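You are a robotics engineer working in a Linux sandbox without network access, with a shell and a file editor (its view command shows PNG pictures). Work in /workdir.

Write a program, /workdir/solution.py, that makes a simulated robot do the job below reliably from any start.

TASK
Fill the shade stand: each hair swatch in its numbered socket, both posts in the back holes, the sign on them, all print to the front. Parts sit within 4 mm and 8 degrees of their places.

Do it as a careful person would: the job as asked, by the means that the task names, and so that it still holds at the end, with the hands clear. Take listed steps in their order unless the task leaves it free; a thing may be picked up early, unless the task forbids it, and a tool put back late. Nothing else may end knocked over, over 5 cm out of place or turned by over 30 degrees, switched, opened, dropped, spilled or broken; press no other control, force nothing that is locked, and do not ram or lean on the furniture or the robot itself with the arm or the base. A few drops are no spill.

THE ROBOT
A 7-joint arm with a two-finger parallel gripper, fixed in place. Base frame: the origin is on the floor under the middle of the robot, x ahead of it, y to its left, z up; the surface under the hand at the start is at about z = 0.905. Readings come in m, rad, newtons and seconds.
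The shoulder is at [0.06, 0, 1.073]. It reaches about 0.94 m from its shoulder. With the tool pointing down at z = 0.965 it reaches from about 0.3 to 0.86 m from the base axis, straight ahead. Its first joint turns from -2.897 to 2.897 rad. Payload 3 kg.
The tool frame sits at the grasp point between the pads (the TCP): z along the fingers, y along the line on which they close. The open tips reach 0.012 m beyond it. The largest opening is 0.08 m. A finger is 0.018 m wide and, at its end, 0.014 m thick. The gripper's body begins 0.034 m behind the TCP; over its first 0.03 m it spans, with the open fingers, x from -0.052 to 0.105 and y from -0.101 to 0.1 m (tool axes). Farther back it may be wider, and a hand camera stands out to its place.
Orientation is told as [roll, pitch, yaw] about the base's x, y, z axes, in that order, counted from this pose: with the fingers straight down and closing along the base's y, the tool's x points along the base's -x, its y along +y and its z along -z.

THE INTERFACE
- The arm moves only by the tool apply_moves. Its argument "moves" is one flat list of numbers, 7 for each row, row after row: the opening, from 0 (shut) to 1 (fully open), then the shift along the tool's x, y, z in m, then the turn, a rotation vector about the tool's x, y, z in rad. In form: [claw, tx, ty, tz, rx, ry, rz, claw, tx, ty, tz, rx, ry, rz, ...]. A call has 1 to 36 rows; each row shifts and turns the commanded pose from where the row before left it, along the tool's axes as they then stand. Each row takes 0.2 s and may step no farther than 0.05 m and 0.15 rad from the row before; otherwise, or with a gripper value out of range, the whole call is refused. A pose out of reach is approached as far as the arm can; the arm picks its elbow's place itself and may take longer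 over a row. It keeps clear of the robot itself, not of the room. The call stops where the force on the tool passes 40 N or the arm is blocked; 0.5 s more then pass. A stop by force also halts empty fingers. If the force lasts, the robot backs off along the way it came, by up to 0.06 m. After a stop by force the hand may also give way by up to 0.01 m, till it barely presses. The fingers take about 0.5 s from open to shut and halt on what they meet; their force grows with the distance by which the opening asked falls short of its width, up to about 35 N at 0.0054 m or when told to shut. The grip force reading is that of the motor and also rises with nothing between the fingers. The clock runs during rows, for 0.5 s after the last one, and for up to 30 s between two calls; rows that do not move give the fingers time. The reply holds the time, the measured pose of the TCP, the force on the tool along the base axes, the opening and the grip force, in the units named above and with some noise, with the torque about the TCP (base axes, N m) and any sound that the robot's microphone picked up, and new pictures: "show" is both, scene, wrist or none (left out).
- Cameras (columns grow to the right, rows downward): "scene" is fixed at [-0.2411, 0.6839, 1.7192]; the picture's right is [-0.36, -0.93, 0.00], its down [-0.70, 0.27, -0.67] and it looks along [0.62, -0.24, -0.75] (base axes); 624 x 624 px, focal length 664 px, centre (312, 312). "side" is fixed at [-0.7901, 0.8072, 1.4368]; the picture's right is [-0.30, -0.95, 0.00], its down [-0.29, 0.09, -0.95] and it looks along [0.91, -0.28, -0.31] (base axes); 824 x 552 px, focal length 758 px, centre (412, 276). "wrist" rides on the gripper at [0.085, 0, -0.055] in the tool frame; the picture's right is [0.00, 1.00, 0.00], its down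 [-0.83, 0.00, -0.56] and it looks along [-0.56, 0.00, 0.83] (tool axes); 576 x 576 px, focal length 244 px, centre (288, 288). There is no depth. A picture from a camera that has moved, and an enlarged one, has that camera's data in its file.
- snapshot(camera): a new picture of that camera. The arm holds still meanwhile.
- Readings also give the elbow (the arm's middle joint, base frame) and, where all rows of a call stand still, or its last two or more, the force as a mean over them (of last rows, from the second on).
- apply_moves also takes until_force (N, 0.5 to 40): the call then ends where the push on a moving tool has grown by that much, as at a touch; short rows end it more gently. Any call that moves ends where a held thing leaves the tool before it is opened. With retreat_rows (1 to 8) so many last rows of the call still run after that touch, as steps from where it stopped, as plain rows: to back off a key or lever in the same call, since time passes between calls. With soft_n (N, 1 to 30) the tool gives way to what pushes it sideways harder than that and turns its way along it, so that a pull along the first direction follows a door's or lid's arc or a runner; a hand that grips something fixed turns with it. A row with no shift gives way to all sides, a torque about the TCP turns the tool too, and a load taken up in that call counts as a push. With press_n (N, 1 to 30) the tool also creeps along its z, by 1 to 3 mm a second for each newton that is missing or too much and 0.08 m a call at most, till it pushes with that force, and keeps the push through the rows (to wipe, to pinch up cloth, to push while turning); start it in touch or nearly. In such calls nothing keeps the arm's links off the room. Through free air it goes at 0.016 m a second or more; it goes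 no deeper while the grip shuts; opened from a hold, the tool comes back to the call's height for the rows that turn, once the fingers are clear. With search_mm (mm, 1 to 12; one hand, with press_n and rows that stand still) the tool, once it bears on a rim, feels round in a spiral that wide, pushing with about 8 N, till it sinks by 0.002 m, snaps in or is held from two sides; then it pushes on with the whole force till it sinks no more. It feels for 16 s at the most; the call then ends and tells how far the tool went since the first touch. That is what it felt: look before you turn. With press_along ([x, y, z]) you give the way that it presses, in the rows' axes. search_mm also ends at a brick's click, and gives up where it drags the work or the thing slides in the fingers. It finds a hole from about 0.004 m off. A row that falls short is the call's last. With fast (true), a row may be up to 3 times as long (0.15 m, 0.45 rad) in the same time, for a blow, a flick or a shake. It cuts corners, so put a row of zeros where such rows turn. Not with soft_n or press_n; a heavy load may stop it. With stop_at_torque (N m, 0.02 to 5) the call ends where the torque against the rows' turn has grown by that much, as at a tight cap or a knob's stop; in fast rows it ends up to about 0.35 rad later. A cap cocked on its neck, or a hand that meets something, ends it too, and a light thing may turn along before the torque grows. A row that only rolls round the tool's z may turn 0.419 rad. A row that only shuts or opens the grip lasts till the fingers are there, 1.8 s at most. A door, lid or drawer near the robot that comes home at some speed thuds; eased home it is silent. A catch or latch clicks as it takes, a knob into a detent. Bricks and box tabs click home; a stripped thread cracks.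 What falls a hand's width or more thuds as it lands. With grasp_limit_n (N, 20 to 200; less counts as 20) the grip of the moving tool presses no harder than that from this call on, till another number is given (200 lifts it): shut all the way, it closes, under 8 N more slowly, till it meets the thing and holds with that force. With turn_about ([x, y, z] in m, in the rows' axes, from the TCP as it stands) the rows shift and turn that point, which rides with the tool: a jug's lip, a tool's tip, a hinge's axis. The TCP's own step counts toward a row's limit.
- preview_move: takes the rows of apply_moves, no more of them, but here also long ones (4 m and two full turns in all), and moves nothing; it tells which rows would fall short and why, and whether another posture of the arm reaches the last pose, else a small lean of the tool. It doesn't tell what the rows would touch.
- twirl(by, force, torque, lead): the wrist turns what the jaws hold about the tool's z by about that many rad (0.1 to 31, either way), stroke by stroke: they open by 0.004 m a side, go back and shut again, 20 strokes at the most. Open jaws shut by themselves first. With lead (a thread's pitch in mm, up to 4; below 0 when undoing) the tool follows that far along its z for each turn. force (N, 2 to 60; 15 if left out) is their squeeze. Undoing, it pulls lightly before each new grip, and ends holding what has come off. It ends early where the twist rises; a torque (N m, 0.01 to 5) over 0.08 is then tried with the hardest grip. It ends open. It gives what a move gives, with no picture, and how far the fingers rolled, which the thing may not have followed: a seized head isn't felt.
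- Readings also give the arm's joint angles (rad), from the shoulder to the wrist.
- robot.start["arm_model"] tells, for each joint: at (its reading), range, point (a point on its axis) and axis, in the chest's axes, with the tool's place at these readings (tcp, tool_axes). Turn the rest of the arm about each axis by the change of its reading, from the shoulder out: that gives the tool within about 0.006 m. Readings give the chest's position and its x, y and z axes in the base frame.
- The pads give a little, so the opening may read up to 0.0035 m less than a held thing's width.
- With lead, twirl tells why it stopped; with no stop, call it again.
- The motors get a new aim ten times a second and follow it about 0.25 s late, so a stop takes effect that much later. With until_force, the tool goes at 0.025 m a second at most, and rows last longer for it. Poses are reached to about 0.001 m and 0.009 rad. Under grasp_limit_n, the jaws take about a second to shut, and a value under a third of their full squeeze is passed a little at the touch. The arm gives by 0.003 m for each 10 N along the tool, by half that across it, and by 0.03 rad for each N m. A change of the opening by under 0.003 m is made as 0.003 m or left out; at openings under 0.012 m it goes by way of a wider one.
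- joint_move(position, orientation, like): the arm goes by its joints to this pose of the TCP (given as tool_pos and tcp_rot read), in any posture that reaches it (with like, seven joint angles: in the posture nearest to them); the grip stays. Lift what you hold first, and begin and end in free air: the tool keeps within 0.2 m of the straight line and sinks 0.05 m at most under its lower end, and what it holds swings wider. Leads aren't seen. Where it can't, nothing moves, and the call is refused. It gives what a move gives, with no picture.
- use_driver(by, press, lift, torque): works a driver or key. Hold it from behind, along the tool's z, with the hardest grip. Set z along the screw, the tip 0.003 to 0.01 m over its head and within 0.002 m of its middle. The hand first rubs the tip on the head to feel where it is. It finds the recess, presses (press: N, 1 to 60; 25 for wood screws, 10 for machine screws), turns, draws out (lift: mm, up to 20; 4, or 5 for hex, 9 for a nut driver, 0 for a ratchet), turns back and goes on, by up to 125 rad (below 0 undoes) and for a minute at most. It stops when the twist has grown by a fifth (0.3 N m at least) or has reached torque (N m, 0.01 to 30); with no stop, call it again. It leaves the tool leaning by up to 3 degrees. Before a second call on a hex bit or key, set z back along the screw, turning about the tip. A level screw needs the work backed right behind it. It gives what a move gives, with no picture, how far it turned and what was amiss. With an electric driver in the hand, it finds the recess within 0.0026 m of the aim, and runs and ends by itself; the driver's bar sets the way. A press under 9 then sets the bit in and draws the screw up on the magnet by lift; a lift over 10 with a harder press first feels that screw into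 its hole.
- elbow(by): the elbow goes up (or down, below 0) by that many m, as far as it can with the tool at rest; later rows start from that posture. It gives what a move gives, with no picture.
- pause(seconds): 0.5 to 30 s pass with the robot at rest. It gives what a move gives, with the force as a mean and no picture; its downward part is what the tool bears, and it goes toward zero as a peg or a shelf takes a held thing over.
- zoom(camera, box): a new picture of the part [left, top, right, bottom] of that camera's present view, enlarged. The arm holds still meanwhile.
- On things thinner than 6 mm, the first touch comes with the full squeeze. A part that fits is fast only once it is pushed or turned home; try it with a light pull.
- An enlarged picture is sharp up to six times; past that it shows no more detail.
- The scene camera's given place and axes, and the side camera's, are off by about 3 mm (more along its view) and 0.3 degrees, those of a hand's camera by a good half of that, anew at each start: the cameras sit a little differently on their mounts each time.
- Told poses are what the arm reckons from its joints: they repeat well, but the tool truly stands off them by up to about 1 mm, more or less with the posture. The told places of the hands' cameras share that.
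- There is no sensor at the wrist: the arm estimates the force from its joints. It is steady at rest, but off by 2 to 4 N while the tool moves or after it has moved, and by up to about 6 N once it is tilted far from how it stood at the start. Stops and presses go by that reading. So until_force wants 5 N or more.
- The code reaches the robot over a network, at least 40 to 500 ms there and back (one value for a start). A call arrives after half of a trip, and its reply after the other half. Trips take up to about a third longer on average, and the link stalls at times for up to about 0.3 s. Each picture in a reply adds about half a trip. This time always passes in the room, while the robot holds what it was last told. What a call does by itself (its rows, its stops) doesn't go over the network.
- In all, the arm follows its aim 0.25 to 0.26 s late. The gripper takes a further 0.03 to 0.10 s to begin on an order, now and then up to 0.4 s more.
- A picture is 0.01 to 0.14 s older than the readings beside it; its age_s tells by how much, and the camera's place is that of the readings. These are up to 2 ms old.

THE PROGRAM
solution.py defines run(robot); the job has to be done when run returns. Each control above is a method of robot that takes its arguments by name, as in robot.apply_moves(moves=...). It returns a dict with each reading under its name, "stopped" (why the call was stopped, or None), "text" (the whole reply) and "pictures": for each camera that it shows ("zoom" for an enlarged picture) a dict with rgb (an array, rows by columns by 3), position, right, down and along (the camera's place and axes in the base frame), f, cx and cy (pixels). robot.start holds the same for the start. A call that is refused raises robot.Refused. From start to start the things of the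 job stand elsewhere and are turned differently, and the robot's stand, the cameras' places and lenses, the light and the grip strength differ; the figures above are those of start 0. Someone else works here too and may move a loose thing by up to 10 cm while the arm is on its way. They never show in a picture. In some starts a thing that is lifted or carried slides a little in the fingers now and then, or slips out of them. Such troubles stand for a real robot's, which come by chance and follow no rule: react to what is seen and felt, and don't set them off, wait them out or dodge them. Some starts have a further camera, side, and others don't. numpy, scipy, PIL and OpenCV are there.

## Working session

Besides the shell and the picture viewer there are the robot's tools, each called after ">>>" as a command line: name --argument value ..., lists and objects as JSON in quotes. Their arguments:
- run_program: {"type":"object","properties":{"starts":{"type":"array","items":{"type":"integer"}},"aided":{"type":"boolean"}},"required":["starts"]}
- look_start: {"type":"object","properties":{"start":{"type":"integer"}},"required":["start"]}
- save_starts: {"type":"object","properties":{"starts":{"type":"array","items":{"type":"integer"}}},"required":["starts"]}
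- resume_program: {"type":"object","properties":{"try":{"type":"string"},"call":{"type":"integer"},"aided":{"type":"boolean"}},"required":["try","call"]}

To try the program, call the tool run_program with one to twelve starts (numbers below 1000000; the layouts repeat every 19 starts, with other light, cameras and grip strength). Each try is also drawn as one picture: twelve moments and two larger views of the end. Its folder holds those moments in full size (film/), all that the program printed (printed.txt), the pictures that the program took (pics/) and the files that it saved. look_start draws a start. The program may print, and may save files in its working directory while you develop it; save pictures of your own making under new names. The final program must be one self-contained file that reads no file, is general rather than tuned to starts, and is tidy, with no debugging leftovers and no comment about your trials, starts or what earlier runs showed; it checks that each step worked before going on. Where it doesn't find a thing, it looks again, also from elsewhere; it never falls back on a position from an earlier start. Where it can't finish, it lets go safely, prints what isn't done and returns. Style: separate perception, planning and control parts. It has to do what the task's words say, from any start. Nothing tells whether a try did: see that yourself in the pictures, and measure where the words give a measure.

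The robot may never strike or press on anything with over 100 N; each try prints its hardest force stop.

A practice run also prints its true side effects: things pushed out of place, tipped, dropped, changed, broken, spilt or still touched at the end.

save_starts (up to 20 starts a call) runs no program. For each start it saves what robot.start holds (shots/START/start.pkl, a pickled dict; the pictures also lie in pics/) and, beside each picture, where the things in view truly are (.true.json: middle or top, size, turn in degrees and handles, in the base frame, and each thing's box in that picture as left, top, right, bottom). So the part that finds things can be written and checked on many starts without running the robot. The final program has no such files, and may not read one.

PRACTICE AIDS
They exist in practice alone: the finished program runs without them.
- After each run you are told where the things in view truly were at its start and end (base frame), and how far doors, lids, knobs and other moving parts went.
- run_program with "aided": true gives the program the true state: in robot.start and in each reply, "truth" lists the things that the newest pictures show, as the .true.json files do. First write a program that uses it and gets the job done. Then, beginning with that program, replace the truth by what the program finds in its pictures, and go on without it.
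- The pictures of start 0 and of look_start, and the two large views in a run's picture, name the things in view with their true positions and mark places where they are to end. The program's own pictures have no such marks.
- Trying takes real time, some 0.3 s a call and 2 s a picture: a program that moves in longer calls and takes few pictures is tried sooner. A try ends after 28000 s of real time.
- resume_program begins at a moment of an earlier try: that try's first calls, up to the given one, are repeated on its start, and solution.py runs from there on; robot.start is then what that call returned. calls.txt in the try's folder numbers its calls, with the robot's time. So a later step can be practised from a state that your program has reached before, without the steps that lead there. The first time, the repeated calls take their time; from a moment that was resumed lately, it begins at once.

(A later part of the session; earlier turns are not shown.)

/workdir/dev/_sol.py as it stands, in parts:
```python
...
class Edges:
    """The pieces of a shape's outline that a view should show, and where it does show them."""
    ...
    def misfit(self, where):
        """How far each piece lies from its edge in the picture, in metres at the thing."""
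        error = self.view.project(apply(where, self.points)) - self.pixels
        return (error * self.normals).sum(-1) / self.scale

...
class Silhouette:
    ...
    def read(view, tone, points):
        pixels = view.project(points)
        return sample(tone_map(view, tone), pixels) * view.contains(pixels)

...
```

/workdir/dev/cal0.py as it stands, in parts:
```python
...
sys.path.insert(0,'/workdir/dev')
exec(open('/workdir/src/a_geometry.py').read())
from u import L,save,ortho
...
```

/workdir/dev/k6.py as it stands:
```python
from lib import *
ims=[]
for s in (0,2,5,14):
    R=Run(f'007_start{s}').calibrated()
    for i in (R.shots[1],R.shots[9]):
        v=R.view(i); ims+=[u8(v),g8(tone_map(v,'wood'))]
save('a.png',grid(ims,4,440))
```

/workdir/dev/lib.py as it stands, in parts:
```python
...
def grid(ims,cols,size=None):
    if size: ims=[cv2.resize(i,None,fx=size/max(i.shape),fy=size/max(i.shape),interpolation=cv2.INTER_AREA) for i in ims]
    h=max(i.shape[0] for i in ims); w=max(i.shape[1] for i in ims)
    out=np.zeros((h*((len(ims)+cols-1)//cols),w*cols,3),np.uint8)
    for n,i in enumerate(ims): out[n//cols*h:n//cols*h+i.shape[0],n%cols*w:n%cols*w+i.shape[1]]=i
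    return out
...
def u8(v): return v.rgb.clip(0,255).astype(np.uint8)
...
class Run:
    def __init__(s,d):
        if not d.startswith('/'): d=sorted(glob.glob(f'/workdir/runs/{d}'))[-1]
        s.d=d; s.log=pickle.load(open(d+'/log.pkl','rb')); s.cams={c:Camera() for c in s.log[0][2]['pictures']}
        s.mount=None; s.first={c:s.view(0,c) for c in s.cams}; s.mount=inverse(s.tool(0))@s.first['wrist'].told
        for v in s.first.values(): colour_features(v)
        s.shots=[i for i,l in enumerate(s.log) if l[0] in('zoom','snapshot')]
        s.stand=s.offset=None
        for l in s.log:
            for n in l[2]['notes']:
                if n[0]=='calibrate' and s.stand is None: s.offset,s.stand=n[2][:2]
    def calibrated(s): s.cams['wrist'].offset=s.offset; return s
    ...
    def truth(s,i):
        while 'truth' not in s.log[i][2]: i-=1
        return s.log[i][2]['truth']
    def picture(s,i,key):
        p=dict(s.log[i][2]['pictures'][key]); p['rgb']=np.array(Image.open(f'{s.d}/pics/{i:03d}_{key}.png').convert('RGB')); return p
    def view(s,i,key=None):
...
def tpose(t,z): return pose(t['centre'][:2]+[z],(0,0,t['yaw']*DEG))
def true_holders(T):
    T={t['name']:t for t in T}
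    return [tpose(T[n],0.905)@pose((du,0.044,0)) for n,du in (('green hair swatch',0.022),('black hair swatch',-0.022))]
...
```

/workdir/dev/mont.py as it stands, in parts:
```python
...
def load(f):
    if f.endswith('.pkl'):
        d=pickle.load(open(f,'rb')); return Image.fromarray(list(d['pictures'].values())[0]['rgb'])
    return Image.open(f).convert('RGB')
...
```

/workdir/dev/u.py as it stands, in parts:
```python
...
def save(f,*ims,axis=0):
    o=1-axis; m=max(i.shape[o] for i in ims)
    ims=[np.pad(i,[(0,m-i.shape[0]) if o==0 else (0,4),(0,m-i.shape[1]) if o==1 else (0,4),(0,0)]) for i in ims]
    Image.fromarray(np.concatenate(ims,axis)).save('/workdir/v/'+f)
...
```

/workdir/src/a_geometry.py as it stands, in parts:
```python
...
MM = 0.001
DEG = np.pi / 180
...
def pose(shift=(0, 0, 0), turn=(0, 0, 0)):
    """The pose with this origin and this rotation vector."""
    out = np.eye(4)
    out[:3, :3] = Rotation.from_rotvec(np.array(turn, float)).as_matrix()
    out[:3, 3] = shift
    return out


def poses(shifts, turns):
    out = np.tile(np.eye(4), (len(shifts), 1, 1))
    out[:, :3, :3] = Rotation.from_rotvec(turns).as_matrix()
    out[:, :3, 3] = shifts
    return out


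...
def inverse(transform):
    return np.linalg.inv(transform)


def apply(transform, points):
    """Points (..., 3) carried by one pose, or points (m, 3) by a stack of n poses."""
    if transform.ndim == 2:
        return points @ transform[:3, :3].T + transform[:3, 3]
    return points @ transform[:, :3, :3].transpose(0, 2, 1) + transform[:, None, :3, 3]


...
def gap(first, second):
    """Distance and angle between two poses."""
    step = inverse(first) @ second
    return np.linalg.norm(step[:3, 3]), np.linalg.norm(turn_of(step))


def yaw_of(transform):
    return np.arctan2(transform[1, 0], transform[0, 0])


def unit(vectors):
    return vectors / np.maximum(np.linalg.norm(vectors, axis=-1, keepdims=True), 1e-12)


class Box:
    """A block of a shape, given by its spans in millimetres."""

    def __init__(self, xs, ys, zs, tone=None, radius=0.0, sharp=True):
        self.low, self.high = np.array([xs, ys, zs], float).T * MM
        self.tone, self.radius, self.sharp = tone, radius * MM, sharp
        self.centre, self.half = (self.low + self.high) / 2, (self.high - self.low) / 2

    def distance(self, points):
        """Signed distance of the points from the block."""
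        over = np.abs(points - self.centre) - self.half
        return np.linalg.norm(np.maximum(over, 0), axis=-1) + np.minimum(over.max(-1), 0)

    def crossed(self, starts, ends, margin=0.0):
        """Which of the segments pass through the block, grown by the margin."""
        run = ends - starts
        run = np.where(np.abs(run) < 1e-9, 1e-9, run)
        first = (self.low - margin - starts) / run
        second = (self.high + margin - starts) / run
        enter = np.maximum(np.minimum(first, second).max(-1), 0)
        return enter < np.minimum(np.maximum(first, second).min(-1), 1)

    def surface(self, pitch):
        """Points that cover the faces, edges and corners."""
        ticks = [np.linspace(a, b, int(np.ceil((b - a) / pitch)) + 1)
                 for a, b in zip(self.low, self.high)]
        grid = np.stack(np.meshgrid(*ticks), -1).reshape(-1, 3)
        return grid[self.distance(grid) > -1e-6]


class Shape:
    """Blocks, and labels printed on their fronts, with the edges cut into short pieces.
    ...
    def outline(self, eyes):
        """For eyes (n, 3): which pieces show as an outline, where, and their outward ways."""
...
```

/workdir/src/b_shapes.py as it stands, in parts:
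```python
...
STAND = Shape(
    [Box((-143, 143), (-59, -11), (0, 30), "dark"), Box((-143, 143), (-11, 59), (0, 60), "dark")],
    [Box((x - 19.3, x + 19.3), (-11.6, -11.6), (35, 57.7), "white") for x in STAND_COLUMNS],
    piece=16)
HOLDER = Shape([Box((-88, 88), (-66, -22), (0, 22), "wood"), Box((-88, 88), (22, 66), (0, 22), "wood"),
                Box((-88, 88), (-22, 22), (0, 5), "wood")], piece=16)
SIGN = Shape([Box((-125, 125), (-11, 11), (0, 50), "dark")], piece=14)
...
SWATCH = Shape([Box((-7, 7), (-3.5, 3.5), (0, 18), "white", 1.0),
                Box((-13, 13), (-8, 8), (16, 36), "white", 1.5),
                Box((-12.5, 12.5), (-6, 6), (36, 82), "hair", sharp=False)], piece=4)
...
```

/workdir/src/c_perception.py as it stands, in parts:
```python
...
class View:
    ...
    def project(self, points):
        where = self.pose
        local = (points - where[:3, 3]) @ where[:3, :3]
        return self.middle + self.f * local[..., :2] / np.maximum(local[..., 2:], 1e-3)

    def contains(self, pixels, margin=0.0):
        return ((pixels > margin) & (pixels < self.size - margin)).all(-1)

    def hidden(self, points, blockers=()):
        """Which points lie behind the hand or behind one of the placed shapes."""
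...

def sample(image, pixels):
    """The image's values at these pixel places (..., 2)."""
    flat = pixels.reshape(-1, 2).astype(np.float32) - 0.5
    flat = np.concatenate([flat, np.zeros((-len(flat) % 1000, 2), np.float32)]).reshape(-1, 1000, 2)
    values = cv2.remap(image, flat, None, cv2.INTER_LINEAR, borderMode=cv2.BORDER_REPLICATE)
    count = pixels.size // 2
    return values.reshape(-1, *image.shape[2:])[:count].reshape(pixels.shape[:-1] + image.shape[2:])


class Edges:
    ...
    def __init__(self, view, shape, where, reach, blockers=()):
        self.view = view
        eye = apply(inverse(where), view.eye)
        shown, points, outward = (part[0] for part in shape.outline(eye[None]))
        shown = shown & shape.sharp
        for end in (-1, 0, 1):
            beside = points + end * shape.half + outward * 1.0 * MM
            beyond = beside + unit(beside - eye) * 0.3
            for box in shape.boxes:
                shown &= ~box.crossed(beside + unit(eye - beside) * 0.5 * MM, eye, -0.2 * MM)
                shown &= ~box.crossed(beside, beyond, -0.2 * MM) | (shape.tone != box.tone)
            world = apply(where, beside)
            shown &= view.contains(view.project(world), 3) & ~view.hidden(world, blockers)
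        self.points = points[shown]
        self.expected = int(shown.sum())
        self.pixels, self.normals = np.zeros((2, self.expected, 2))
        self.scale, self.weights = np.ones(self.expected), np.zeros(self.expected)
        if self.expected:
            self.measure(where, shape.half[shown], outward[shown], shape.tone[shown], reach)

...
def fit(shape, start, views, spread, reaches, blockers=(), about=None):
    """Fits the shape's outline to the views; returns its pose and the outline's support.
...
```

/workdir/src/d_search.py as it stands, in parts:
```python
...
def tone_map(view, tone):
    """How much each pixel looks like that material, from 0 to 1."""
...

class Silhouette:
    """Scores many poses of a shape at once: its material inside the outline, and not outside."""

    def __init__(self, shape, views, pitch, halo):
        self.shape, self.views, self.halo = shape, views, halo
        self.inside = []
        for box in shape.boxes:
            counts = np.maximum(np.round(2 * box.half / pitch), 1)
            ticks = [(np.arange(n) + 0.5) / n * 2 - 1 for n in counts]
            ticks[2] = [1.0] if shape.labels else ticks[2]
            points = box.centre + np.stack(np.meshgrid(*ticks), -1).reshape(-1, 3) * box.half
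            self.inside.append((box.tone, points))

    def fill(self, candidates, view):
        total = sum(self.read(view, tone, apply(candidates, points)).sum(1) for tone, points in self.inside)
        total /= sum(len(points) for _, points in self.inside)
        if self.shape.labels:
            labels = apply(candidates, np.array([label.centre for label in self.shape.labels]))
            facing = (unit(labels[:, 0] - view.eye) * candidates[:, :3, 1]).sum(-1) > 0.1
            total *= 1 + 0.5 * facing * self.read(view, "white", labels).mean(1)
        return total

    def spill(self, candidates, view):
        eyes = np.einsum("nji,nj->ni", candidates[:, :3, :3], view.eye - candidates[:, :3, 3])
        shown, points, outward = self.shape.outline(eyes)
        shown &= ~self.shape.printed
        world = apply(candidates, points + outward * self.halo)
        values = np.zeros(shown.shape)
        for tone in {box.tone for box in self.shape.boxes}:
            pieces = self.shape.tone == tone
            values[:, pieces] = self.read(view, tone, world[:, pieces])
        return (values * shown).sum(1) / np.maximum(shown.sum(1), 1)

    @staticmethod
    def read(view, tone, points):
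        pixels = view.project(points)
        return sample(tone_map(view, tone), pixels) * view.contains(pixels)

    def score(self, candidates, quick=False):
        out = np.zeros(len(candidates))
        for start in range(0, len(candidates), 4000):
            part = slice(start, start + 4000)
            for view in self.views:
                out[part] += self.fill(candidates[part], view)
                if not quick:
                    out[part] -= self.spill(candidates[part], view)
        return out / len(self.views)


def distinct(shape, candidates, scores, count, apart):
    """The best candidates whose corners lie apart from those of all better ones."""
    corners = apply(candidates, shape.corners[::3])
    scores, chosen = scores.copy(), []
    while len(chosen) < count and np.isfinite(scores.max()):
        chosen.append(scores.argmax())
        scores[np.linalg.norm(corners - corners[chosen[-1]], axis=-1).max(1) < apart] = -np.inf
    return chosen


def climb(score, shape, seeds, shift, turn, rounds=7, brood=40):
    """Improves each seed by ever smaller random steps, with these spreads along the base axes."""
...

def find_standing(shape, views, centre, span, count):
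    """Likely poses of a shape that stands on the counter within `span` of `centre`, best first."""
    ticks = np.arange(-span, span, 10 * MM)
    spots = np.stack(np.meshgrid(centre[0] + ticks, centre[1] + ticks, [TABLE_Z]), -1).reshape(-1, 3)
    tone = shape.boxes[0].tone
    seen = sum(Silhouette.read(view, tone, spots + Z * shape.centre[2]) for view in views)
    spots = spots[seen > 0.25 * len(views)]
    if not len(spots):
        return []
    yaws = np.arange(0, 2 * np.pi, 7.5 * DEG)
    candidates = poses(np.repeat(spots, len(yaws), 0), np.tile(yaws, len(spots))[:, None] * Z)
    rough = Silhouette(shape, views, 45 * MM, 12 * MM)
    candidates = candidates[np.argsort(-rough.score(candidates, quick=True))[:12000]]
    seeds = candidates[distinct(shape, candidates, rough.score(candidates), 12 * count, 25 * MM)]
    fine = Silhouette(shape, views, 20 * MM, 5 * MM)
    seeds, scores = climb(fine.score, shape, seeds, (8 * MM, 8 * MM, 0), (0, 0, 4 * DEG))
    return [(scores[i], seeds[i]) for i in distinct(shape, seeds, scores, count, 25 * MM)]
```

View /workdir/v/a.png

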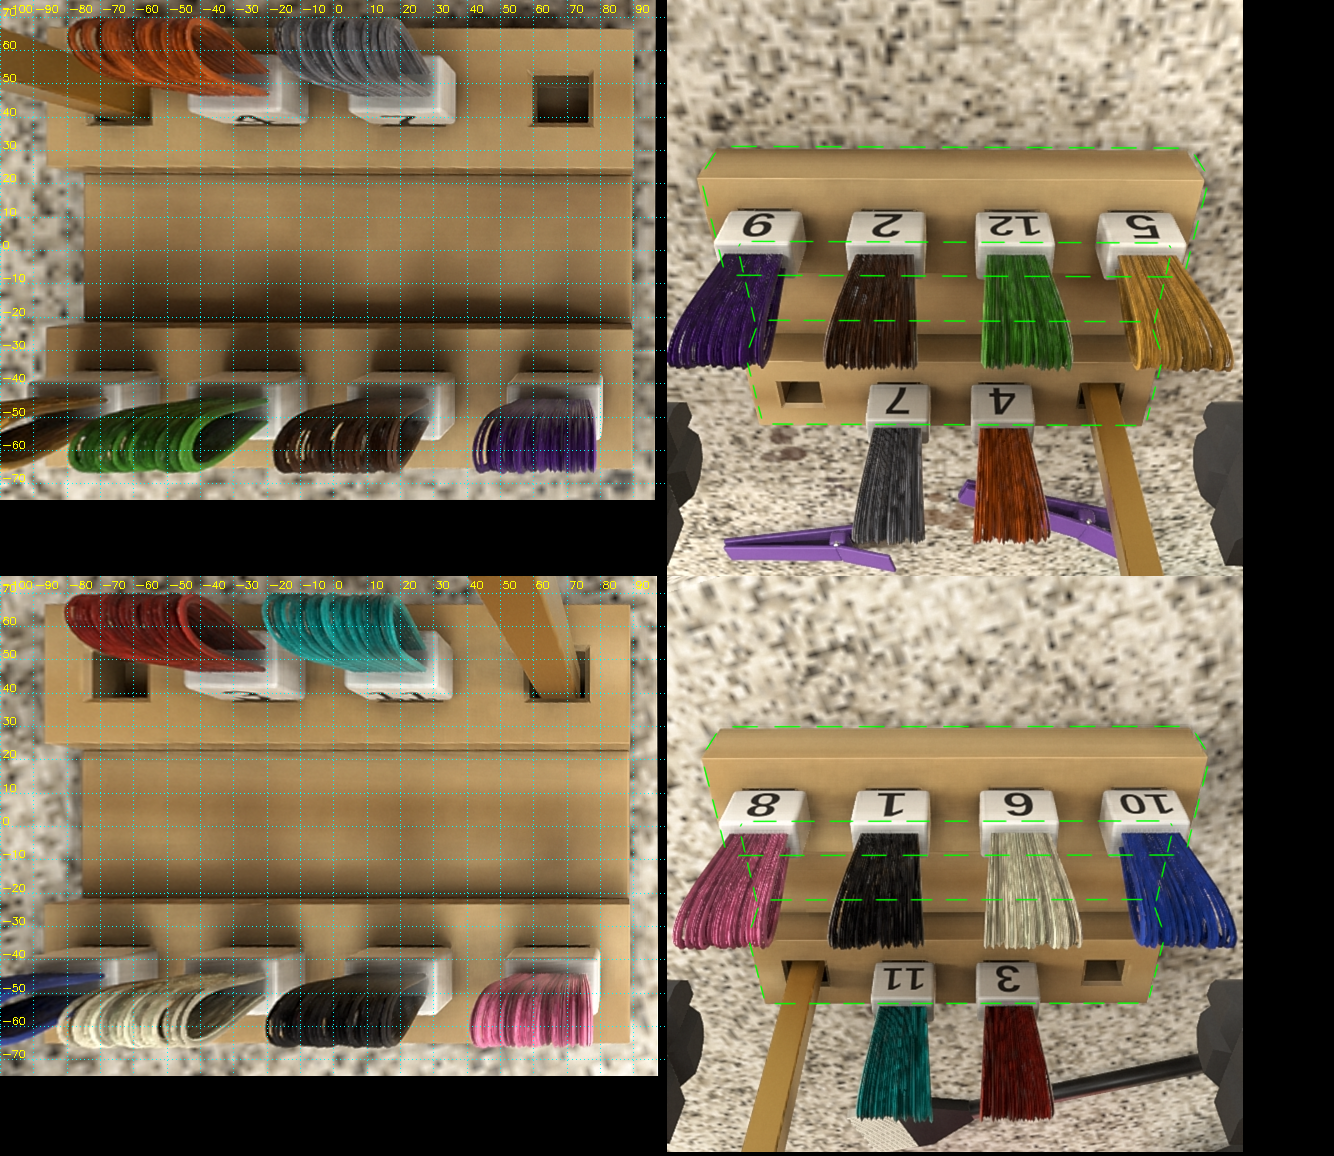

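```bash
cd /workdir/runs/007_start0; ls pics | grep png | tr '\n' ' '; head -12 calls.txt | cut -c1-100; cd /workdir/dev; python - <<'EOF'
import pickle
log=pickle.load(open('/workdir/runs/007_start0/log.pkl','rb')); print([(i,l[0]) for i,l in enumerate(log) if l[2]['pictures']])
EOF
```

```text
000_scene.png 000_side.png 000_wrist.png 002_wrist.png 005_wrist.png 008_wrist.png 010_zoom.png 013_zoom.png 016_zoom.png 018_zoom.png 020_zoom.png 023_zoom.png 026_zoom.png 028_zoom.png 031_zoom.png 033_zoom.png 1 4.8 s apply_moves
2 5.1 s snapshot
3 7.7 s apply_moves
4 8.1 s snapshot
5 11.7 s apply_moves
6 12.0 s snapshot
7 14.5 s apply_moves
8 14.9 s zoom
9 16.7 s apply_moves
10 17.1 s zoom
11 21.9 s apply_moves
12 22.2 s zoom
[(0, 'start'), (2, 'snapshot'), (4, 'snapshot'), (6, 'snapshot'), (8, 'zoom'), (10, 'zoom'), (12, 'zoom'), (14, 'zoom'), (16, 'zoom'), (18, 'zoom'), (20, 'zoom'), (22, 'zoom'), (24, 'zoom'), (26, 'zoom')]
```

```bash
cd /workdir/dev; python - <<'EOF'
s=open('lib.py').read()
s=s.replace("s.mount=None; s.first","""fs=sorted(glob.glob(d+'/pics/*.png'),key=lambda f:(int(os.path.basename(f).split('_')[0]),f)); s.files={}
        for i,l in enumerate(s.log):
            for c in sorted(l[2]['pictures']):
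                if fs: s.files[i,c]=fs.pop(0)
        s.mount=None; s.first""").replace("f'{s.d}/pics/{i:03d}_{key}.png'","s.files[i,key]")
open('lib.py','w').write(s)
EOF
python k6.py
```

```text
(no output)
```

View /workdir/v/a.png

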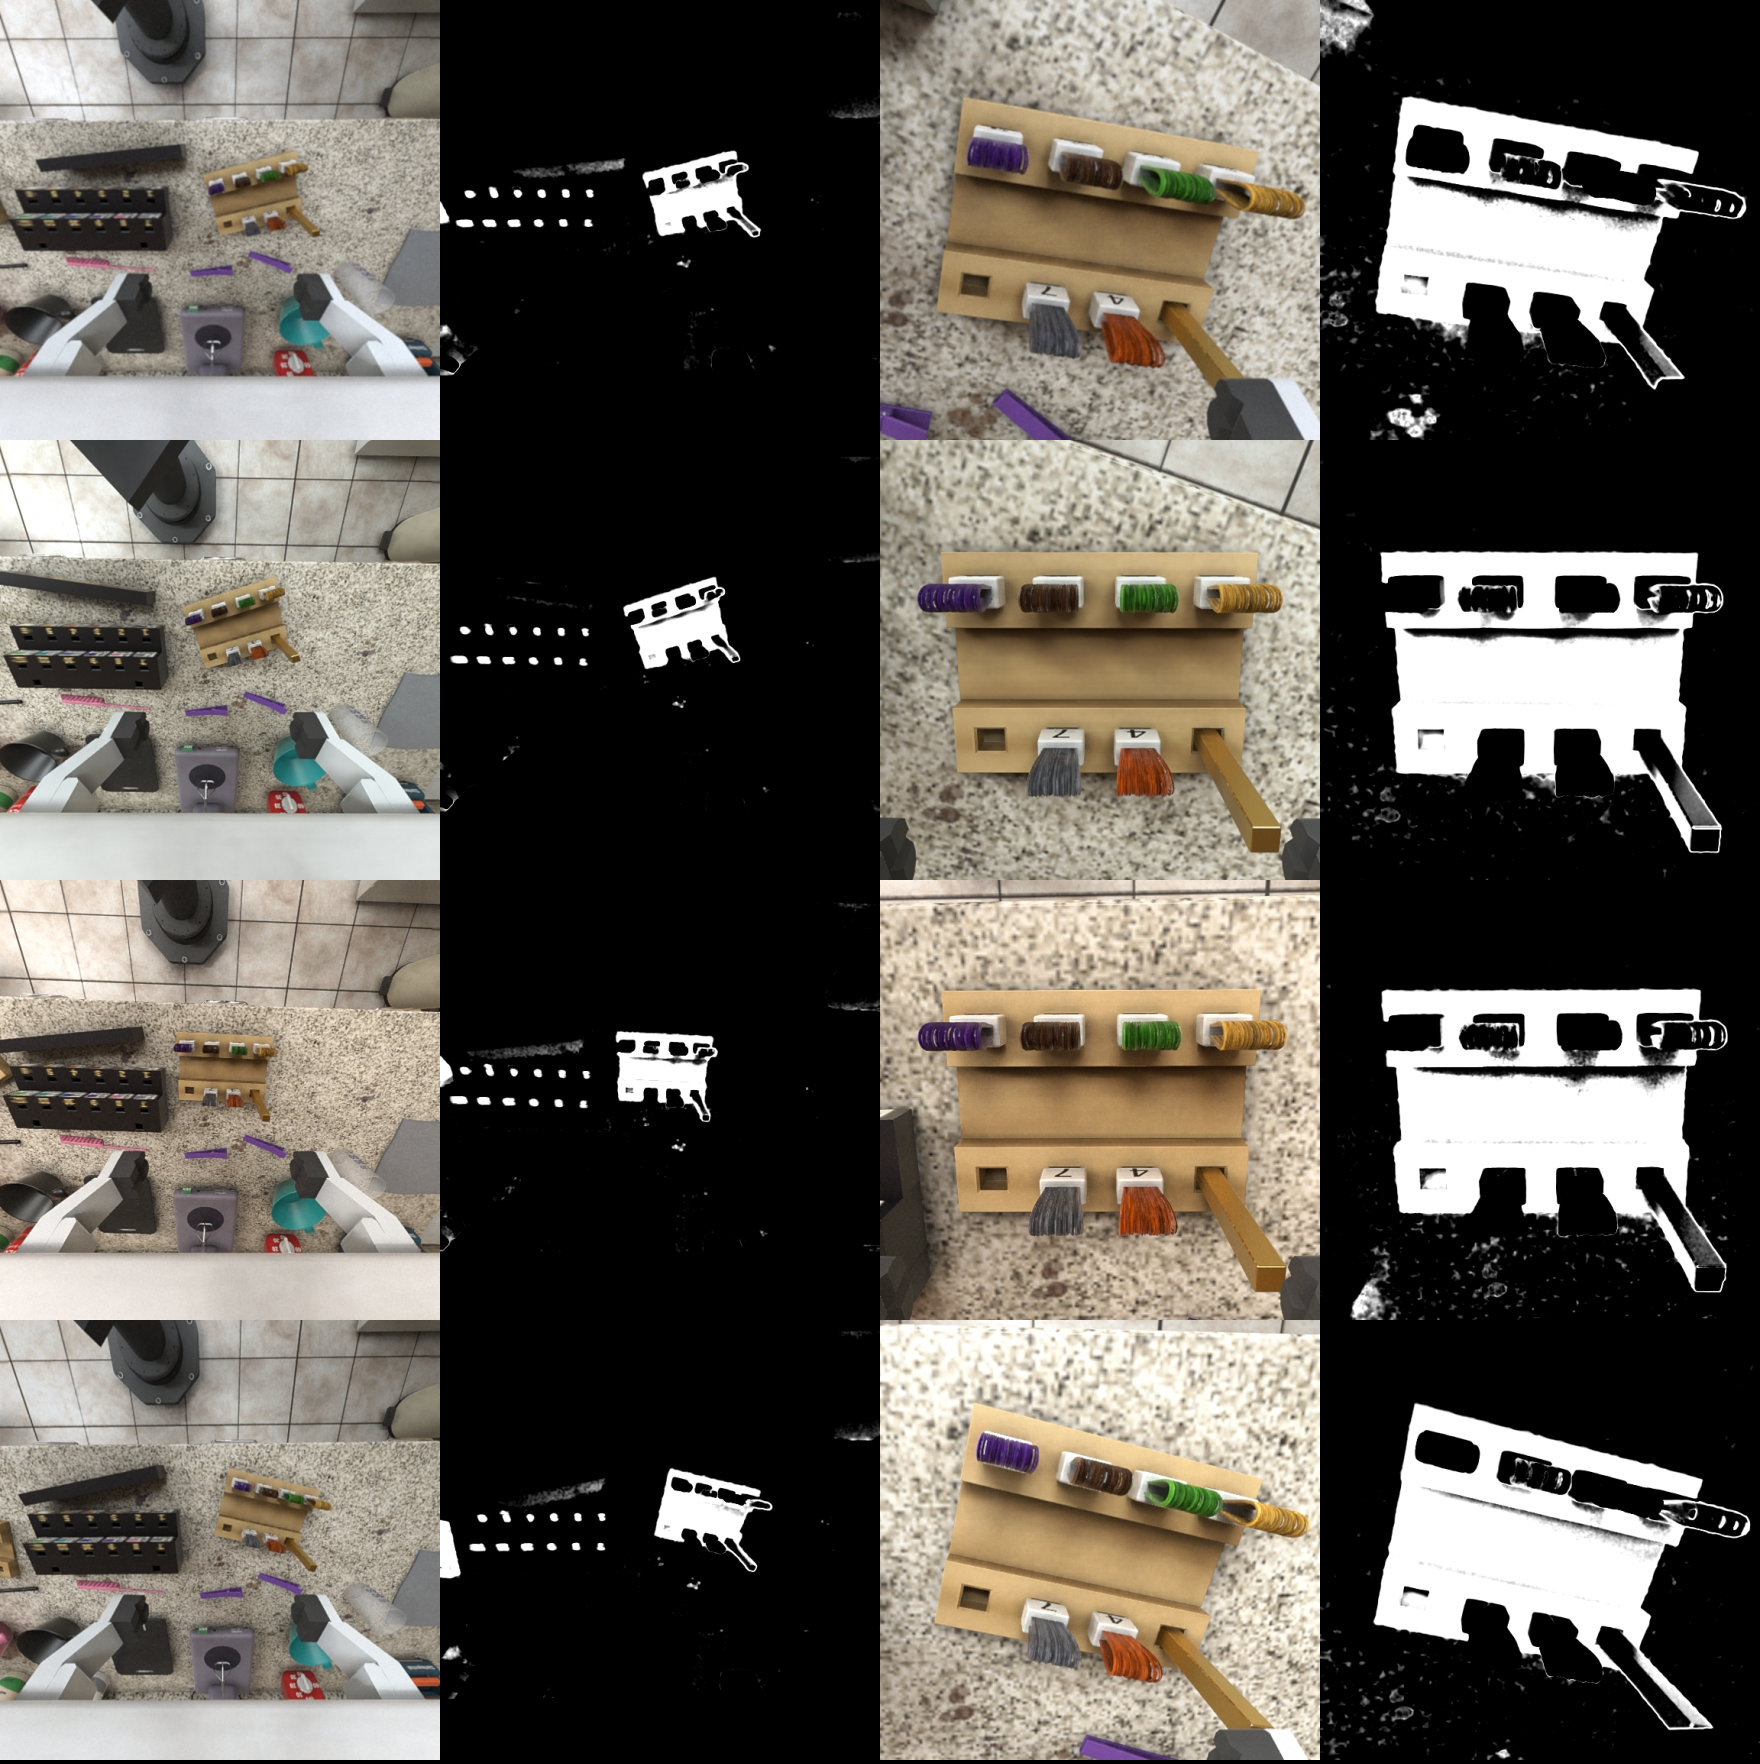

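```bash
cd /workdir/dev; cat > k7.py <<'EOF'
from lib import *
R=Run('007_start14'); m=R.log[0][2]['arm_model']; print(m)
for s in (0,14):
    R=Run(f'007_start{s}')
    for i,l in enumerate(R.log):
        if l[0]=='apply_moves' and (l[2]['stopped'] or 'short' in l[2]['text']): print(s,i,l[2]['stopped'],[x for x in l[2]['text'].split('\n') if 'short' in x],l[2]['tool_pos'],l[2]['joint angles'],[k for k in l[2]][:20])
EOF
python k7.py
```

```text
{'at': [0.84596, -0.4969, 0.08744, 2.07712, 0.04189, 1.5598, 0.92241], 'range': [[-2.86234, 2.86234], [-1.72788, 1.72788], [-2.86234, 2.86234], [0.10472, 3.03687], [-2.86234, 2.86234], [-0.57596, 3.12414], [-3.64774, 2.07694]], 'point': [[0.06, 0.0, 0.0], [0.06, 0.0, 0.0], [-0.0399, -0.1128, 0.2778], [0.0026, -0.0539, 0.317], [0.2323, 0.255, 0.3952], [0.2323, 0.255, 0.3952], [0.2854, 0.3251, 0.2882]], 'axis': [[0.0, 0.0, 1.0], [-0.7486, 0.663, 0.0], [-0.3161, -0.3569, 0.8791], [-0.7967, 0.603, -0.0417], [0.6038, 0.797, -0.011], [-0.7971, 0.6039, 0.0002], [-0.0001, 0.0001, -1.0]], 'slides': [False, False, False, False, False, False, False], 'tcp': [0.2854, 0.3251, 0.1882], 'tool_axes': [[-1.0, 0.0, 0.0001], [0.0, 1.0, 0.0001], [-0.0001, 0.0001, -1.0]]}
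0 19 None ['out of reach, approached as far as the arm can: row 11 (row 11: the arm is stretched; short by 0.021 m and 0.087 rad)'] [0.2313, 0.6789, 1.1186] [1.182, 0.972, 0.422, 0.433, -0.244, 2.019, 0.178] ['stopped', 'text', 'time', 'tool_pos', 'tcp_rot', 'contact_force', 'torque', 'width', 'gripper_force', 'joint angles', 'elbow', 'out of reach, approached as far as the arm can', "joints allow a turn about the tool's z of", 'chest position', 'chest axes', 'truth', 'pictures', 'who', 'notes']
14 3 None ['out of reach, approached as far as the arm can: row 7 (row 7: the arm is stretched; short by 0.018 m and 0.0 rad)'] [0.1968, 0.6601, 1.2141] [1.269, 0.841, 0.213, 0.387, -0.037, 2.091, 0.634] ['stopped', 'text', 'time', 'tool_pos', 'tcp_rot', 'contact_force', 'torque', 'width', 'gripper_force', 'joint angles', 'elbow', 'out of reach, approached as far as the arm can', "joints allow a turn about the tool's z of", 'chest position', 'chest axes', 'truth', 'pictures', 'who', 'notes']
14 19 None ['out of reach, approached as far as the arm can: row 14 (row 14: the arm is stretched; short by 0.026 m and 0.122 rad)'] [0.1889, 0.7067, 1.1186] [1.243, 0.934, 0.26, 0.503, 0.01, 1.899, 0.621] ['stopped', 'text', 'time', 'tool_pos', 'tcp_rot', 'contact_force', 'torque', 'width', 'gripper_force', 'joint angles', 'elbow', 'out of reach, approached as far as the arm can', "joints allow a turn about the tool's z of", 'chest position', 'chest axes', 'truth', 'pictures', 'who', 'notes']
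```

```bash
cd /workdir; python - <<'EOF'
p='src/a_geometry.py'; s=open(p).read()
s=s.replace('''class Box:
''','''def wrapped(angle):
    return (angle + np.pi) % (2 * np.pi) - np.pi


class Box:
''',1)
s=s.rstrip('\n')+'''


class Solid:
    """Placed shapes as one set of blocks, for measuring clearances."""

    def __init__(self, things):
        placed = [(box, where) for shape, where in things for box in shape.boxes]
        self.centres = np.array([apply(where, box.centre) for box, where in placed])
        self.axes = np.array([where[:3, :3].T for _, where in placed])
        self.halves = np.array([box.half for box, _ in placed])
        self.spans = (np.abs(self.axes) * self.halves[..., None]).sum(1)

    def clearance(self, other, far=0.05):
        """The least gap to the other solid, up to `far`; below zero where they overlap."""
        apart = np.abs(self.centres[:, None] - other.centres) - self.spans[:, None] - other.spans
        mine, theirs = np.nonzero(apart.max(-1) < far)
        first, second = self.axes[mine], other.axes[theirs]
        crossed = np.cross(first[:, :, None], second[:, None]).reshape(-1, 9, 3)
        usable = np.linalg.norm(crossed, axis=-1, keepdims=True) > 1e-3
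        ways = np.concatenate([first, second, np.where(usable, unit(crossed), Z)], 1)
        gaps = np.abs(ways @ (self.centres[mine] - other.centres[theirs])[..., None])
        for axes, halves in ((first, self.halves[mine]), (second, other.halves[theirs])):
            gaps -= np.abs(ways @ axes.transpose(0, 2, 1)) @ halves[..., None]
        return gaps.max(1).min(initial=far)


'''
open(p,'w').write(s)

p='src/d_search.py'; s=open(p).read()
a=s.index('class Silhouette'); b=s.index('def distinct')
s=s[:a]+'''class Silhouette:
    """Scores many poses of a shape at once: its material inside the outline, and not outside."""

    def __init__(self, shape, views, pitch, halo):
        self.shape, self.views, self.halo = shape, views, halo
        self.inside = []
        for box in shape.boxes:
            counts = np.maximum(np.round(2 * box.half / pitch), 1)
            ticks = [(np.arange(n) + 0.5) / n * 2 - 1 for n in counts]
            ticks[2] = [1.0] if shape.labels else ticks[2]
            points = box.centre + np.stack(np.meshgrid(*ticks), -1).reshape(-1, 3) * box.half
            self.inside.append((box.tone, points))

    def fill(self, candidates, view):
        """The shares of each candidate that look right, and that are in sight."""
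        total = np.concatenate([read_tone(view, tone, apply(candidates, points))
                                for tone, points in self.inside], -1).mean(-1)
        if self.shape.labels:
            labels = apply(candidates, np.array([label.centre for label in self.shape.labels]))
            facing = (unit(labels[:, 0] - view.eye) * candidates[:, :3, 1]).sum(-1) > 0.1
            total[0] *= 1 + 0.5 * facing * read_tone(view, "white", labels)[0].mean(1)
        return total

    def spill(self, candidates, view):
        eyes = np.einsum("nji,nj->ni", candidates[:, :3, :3], view.eye - candidates[:, :3, 3])
        shown, points, outward = self.shape.outline(eyes)
        shown &= ~self.shape.printed
        world = apply(candidates, points + outward * self.halo)
        values = np.zeros(shown.shape)
        for tone in {box.tone for box in self.shape.boxes}:
            pieces = self.shape.tone == tone
            values[:, pieces] = read_tone(view, tone, world[:, pieces])[0]
        return (values * shown).sum(1) / np.maximum(shown.sum(1), 1)

    def score(self, candidates, quick=False):
        totals = np.zeros((2, len(candidates)))
        for start in range(0, len(candidates), 4000):
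            part = slice(start, start + 4000)
            for view in self.views:
                totals[:, part] += self.fill(candidates[part], view)
                if not quick:
                    totals[0, part] -= self.spill(candidates[part], view)
        return totals[0] / (totals[1] + 0.3)


'''+s[b:]
s=s.replace('''class Silhouette:''','''def read_tone(view, tone, points):
    """How much these points look like that material, and whether they are in sight."""
    if "sight" not in view.maps:
        view.maps["sight"] = sight = np.ones(view.rgb.shape[:2], np.float32)
        for box in view.hand[0].boxes if view.hand else ():
            surface = apply(view.hand[1], box.surface(12 * MM))
            surface = surface[(surface - view.eye) @ view.pose[:3, 2] > 25 * MM]
            if len(surface):
                cv2.fillConvexPoly(sight, cv2.convexHull(view.project(surface).astype(np.int32)), 0)
    pixels = view.project(points)
    seen = sample(view.maps["sight"], pixels) * view.contains(pixels)
    return np.array([sample(tone_map(view, tone), pixels) * seen, seen])


class Silhouette:''')
a=s.index('def find_standing')
s=s[:a]+'''def find_standing(shape, views, centre, span, count, front=None):
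    """Likely poses of a shape that stands on the counter within `span` of `centre`, best first.

    A shape that looks the same from behind is turned to face within a right angle of `front`.
    """
    ticks = np.arange(-span, span, 10 * MM)
    spots = np.stack(np.meshgrid(centre[0] + ticks, centre[1] + ticks, [centre[2]]), -1).reshape(-1, 3)
    like, seen = sum(read_tone(view, shape.boxes[0].tone, spots + Z * shape.centre[2]) for view in views)
    spots = spots[like > 0.25 * (seen + 0.3)]
    if not len(spots):
        return []
    yaws = np.arange(-180, 180, 7.5) * DEG if front is None else front + np.arange(-90, 90, 7.5) * DEG
    candidates = poses(np.repeat(spots, len(yaws), 0), np.tile(yaws, len(spots))[:, None] * Z)
    rough = Silhouette(shape, views, 45 * MM, 12 * MM)
    candidates = candidates[np.argsort(-rough.score(candidates, quick=True))[:12000]]
    seeds = candidates[distinct(shape, candidates, rough.score(candidates), 12 * count, 25 * MM)]
    fine = Silhouette(shape, views, 20 * MM, 5 * MM)
    seeds, scores = climb(fine.score, shape, seeds, (8 * MM, 8 * MM, 0), (0, 0, 4 * DEG))
    return [seeds[i] for i in distinct(shape, seeds, scores, count, 25 * MM) if scores[i] > 0.15]


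'''
open(p,'w').write(s)

p='src/c_perception.py'; s=open(p).read()
s=s.replace('''            world = apply(where, beside)
            shown &= view.contains(view.project(world), 3) & ~view.hidden(world, blockers)
''','''            world = apply(where, beside)
            shown &= view.contains(view.project(world), 3) & ~view.hidden(world, blockers)
            shown &= ~view.blended(world, shape.tone, blockers)
''')
s=s.replace('''

def sample(''','''
    def blended(self, points, tones, blockers):
        """Which points have, right behind them, another thing of their own material."""
        out = np.zeros(len(points), bool)
        beyond = points + unit(points - self.eye) * 0.3
        for shape, where in blockers:
            alike = [box for box in shape.boxes + shape.labels if box.tone in tones]
            for box in alike:
                back = inverse(where)
                out |= (tones == box.tone) & box.crossed(apply(back, points), apply(back, beyond), 0.5 * MM)
        return out


def sample(''')
open(p,'w').write(s)
p='src/b_shapes.py'; s=open(p).read()
s=s.replace('''HOLDER = Shape([Box((-88, 88), (-66, -22), (0, 22), "wood"), Box((-88, 88), (22, 66), (0, 22), "wood"),
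                Box((-88, 88), (-22, 22), (0, 5), "wood")], piece=16)''','''HOLDER = Shape([Box((-88, 88), (-66, -23), (0, 22), "wood"), Box((-88, 88), (23, 66), (0, 22), "wood"),
                Box((-88, 88), (-23, 23), (0, 4), "wood")], piece=16)''')
open(p,'w').write(s)
EOF
cd dev; cat > k8.py <<'EOF'
from lib import *
def err(W,T):
    D=inverse(T)@W; return f'[{D[0,3]/MM:.1f} {D[1,3]/MM:.1f} {yaw_of(D)/DEG:.1f}]'
for s in (0,2,5,14):
    R=Run(f'007_start{s}').calibrated(); tops=[R.view(i) for i in R.shots[:3]]; st=R.stand
    TH=true_holders(R.truth(0)); t0=time.time()
    hs=find_standing(HOLDER,tops,st[:3,3],0.6,6,yaw_of(st)); print(s,round(time.time()-t0,1))
    for W in hs:
        k=np.argmin([gap(W,T)[0] for T in TH]); T=TH[k]
        W2,sup=fit(HOLDER,W,tops,(10,10,0,0,0,5),(12,8,4,2))
        vs=[R.view(i) for i in R.shots[9+2*k:11+2*k]]
        W3,sup3=fit(HOLDER,W2,vs,(10,10,0,0,0,5),(8,4,2,1),[(SWATCH,W2@pose(np.array((u,v,6))*MM)) for u in (-66,-22,22,66) for v in (-44,44)])
        print('  ',k,err(W,T),err(W2,T),round(sup,2),err(W3,T),round(sup3,2))
    T=tpose([t for t in R.truth(0) if t['name']=='black shade sign'][0],0.905)
    for W in find_standing(SIGN,tops,st[:3,3],0.5,4,yaw_of(st)):
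        W2,sup=fit(SIGN,W,tops,(10,10,0,0,0,5),(12,8,4,2),[(STAND,st)]); print('   sign',err(W,T),err(W2,T),round(sup,2))
    print(round(time.time()-t0,1))
EOF
python k8.py
```

```text
0 3.7
   0 [3.4 1.7 1.0] [1.0 1.9 0.1] 0.75 [0.9 1.2 0.2] 0.96
   1 [-3.6 -2.4 -6.6] [1.0 1.8 -0.0] 0.63 [0.1 1.4 0.1] 0.91
   1 [1.5 -18.6 0.5] [1.7 -27.6 -0.6] 0.29 [0.2 -27.6 0.4] 0.07
   1 [-29.6 -4.0 -90.1] [-19.1 -12.0 -88.0] 0.17 [-14.7 -12.5 -85.8] 0.02
   1 [-29.3 -4.0 90.0] [-19.1 -12.0 92.0] 0.17 [-14.6 -12.5 94.1] 0.02
   1 [-20.3 -9.8 -15.2] [1.1 1.8 -0.0] 0.62 [0.1 1.4 0.1] 0.91
   sign [-1.1 0.1 0.1] [0.9 0.9 0.4] 0.37
   sign [32.8 0.4 -0.3] [31.8 1.1 0.3] 0.32
   sign [-42.2 -0.5 0.7] [-39.8 0.6 0.4] 0.19
   sign [63.3 82.7 -4.6] [67.7 82.4 -4.6] 0.12
6.6
2 3.6
   1 [1.4 -19.1 0.5] [0.0 -26.8 -0.2] 0.37 [0.2 -30.5 0.4] 0.05
   0 [1.4 -0.5 2.8] [-0.3 1.8 0.4] 0.67 [0.3 1.2 0.4] 0.96
   1 [-6.2 -4.6 -9.3] [-0.0 2.3 -0.0] 0.76 [-0.2 2.2 0.1] 0.93
   1 [28.9 -18.7 -0.5] [38.6 -17.5 10.1] 0.13 [39.2 -23.6 10.8] 0.0
   1 [-30.1 -2.8 -89.7] [-21.7 -19.6 -90.1] 0.25 [-20.2 -21.1 -92.8] 0.08
   1 [-30.0 -2.7 89.9] [-21.7 -19.6 89.9] 0.25 [-20.2 -21.1 87.3] 0.08
   sign [-3.4 -0.6 0.4] [0.5 1.0 0.1] 0.57
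   sign [22.1 2.2 1.0] [19.6 1.0 0.1] 0.46
   sign [-42.4 -0.1 -0.4] [-38.2 0.9 0.1] 0.43
   sign [51.0 -0.9 -0.1] [48.5 1.1 0.1] 0.45
6.2
5 3.3
   0 [1.5 -0.1 0.9] [-1.0 1.0 0.1] 0.71 [-1.3 0.9 0.2] 0.95
   0 [29.8 -4.1 -89.6] [19.8 -21.3 -89.3] 0.25 [19.1 -22.4 -87.3] 0.08
   1 [0.3 21.6 -1.8] [-0.5 23.7 0.6] 0.31 [-0.7 19.2 -0.0] 0.31
   1 [-25.7 -5.7 -89.7] [-22.3 -21.1 -90.1] 0.37 [-22.9 -21.0 -90.0] 0.08
   0 [24.2 15.6 84.9] [19.7 23.0 90.3] 0.39 [20.6 22.9 90.2] 0.42
   1 [-2.7 -22.1 -0.6] [-0.5 -30.3 -1.2] 0.31 [-0.7 -27.5 -0.4] 0.11
   sign [-1.5 -1.0 -0.4] [-0.1 0.4 -0.1] 0.38
   sign [-33.2 -0.8 0.1] [-36.2 0.4 -0.0] 0.27
   sign [34.2 -1.2 -0.7] [28.0 0.5 -0.0] 0.26
   sign [-84.6 -1.4 1.5] [-85.5 0.5 0.1] 0.24
5.9
14 3.5
   1 [-6.5 -6.3 -6.5] [-0.0 1.1 0.0] 0.67 [-0.2 0.8 -0.0] 0.93
   0 [3.0 -2.8 0.7] [-0.5 -0.1 -0.1] 0.86 [0.1 0.1 -0.2] 0.96
   1 [-31.2 -5.9 86.9] [-20.3 -7.1 89.6] 0.17 [-20.8 -10.2 80.3] 0.12
   1 [-23.6 1.9 -2.6] [-32.3 1.1 -0.0] 0.29 [-31.9 0.8 -0.0] 0.5
   1 [-30.4 -5.2 -89.2] [-20.3 -7.1 -90.3] 0.17 [-20.8 -10.2 -99.7] 0.12
   0 [7.0 -13.2 11.8] [-0.5 -0.1 -0.1] 0.86 [0.1 0.1 -0.2] 0.96
   sign [5.0 -0.3 0.6] [-0.5 0.4 0.2] 0.45
   sign [33.2 -0.1 0.6] [43.2 0.6 0.2] 0.33
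   sign [-49.8 -0.7 0.2] [-48.0 0.3 0.3] 0.25
   sign [58.6 153.5 -9.9] [58.5 157.3 -10.1] 0.95
6.1
```

```bash
cd /workdir/dev; cat >> lib.py <<'EOF'
def draw_edges(view,shape,where,blockers=(),k=1,crop=None,reach=1.5):
    e=Edges(view,shape,where,reach*MM,blockers); im=cv2.resize(u8(view),None,fx=k,fy=k,interpolation=cv2.INTER_CUBIC)
    if e.expected:
        ok=(np.abs(e.misfit(where))<np.hypot(0.8/e.scale,0.35*MM))&(e.weights>0.1)
        for p,q,o in zip(view.project(apply(where,e.points)),e.pixels,ok):
            cv2.circle(im,tuple(int(x) for x in (p*k-0.5)*16),24,(0,255,0) if o else (255,0,0),-1,cv2.LINE_AA,4)
            if not o: cv2.circle(im,tuple(int(x) for x in (q*k-0.5)*16),16,(0,255,255),-1,cv2.LINE_AA,4)
    if crop is not None:
        p=view.project(apply(where,shape.corners))*k; a=np.maximum(p.min(0)-crop,0).astype(int); b=(p.max(0)+crop).astype(int); im=im[a[1]:b[1],a[0]:b[0]]
    return im
EOF
cat > k9.py <<'EOF'
from lib import *
ims=[]
for s in (0,5):
    R=Run(f'007_start{s}').calibrated(); tops=[R.view(i) for i in R.shots[:3]]; st=R.stand
    T=tpose([t for t in R.truth(0) if t['name']=='black shade sign'][0],st[2,3])
    W,sup=fit(SIGN,T,tops,(10,10,0,0,0,5),(4,2),[(STAND,st)])
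    ims+=[draw_edges(v,SIGN,W,[(STAND,st)],3.5,30) for v in tops]
save('a.png',grid(ims,2))
EOF
python k9.py
```

```text
(no output)
```

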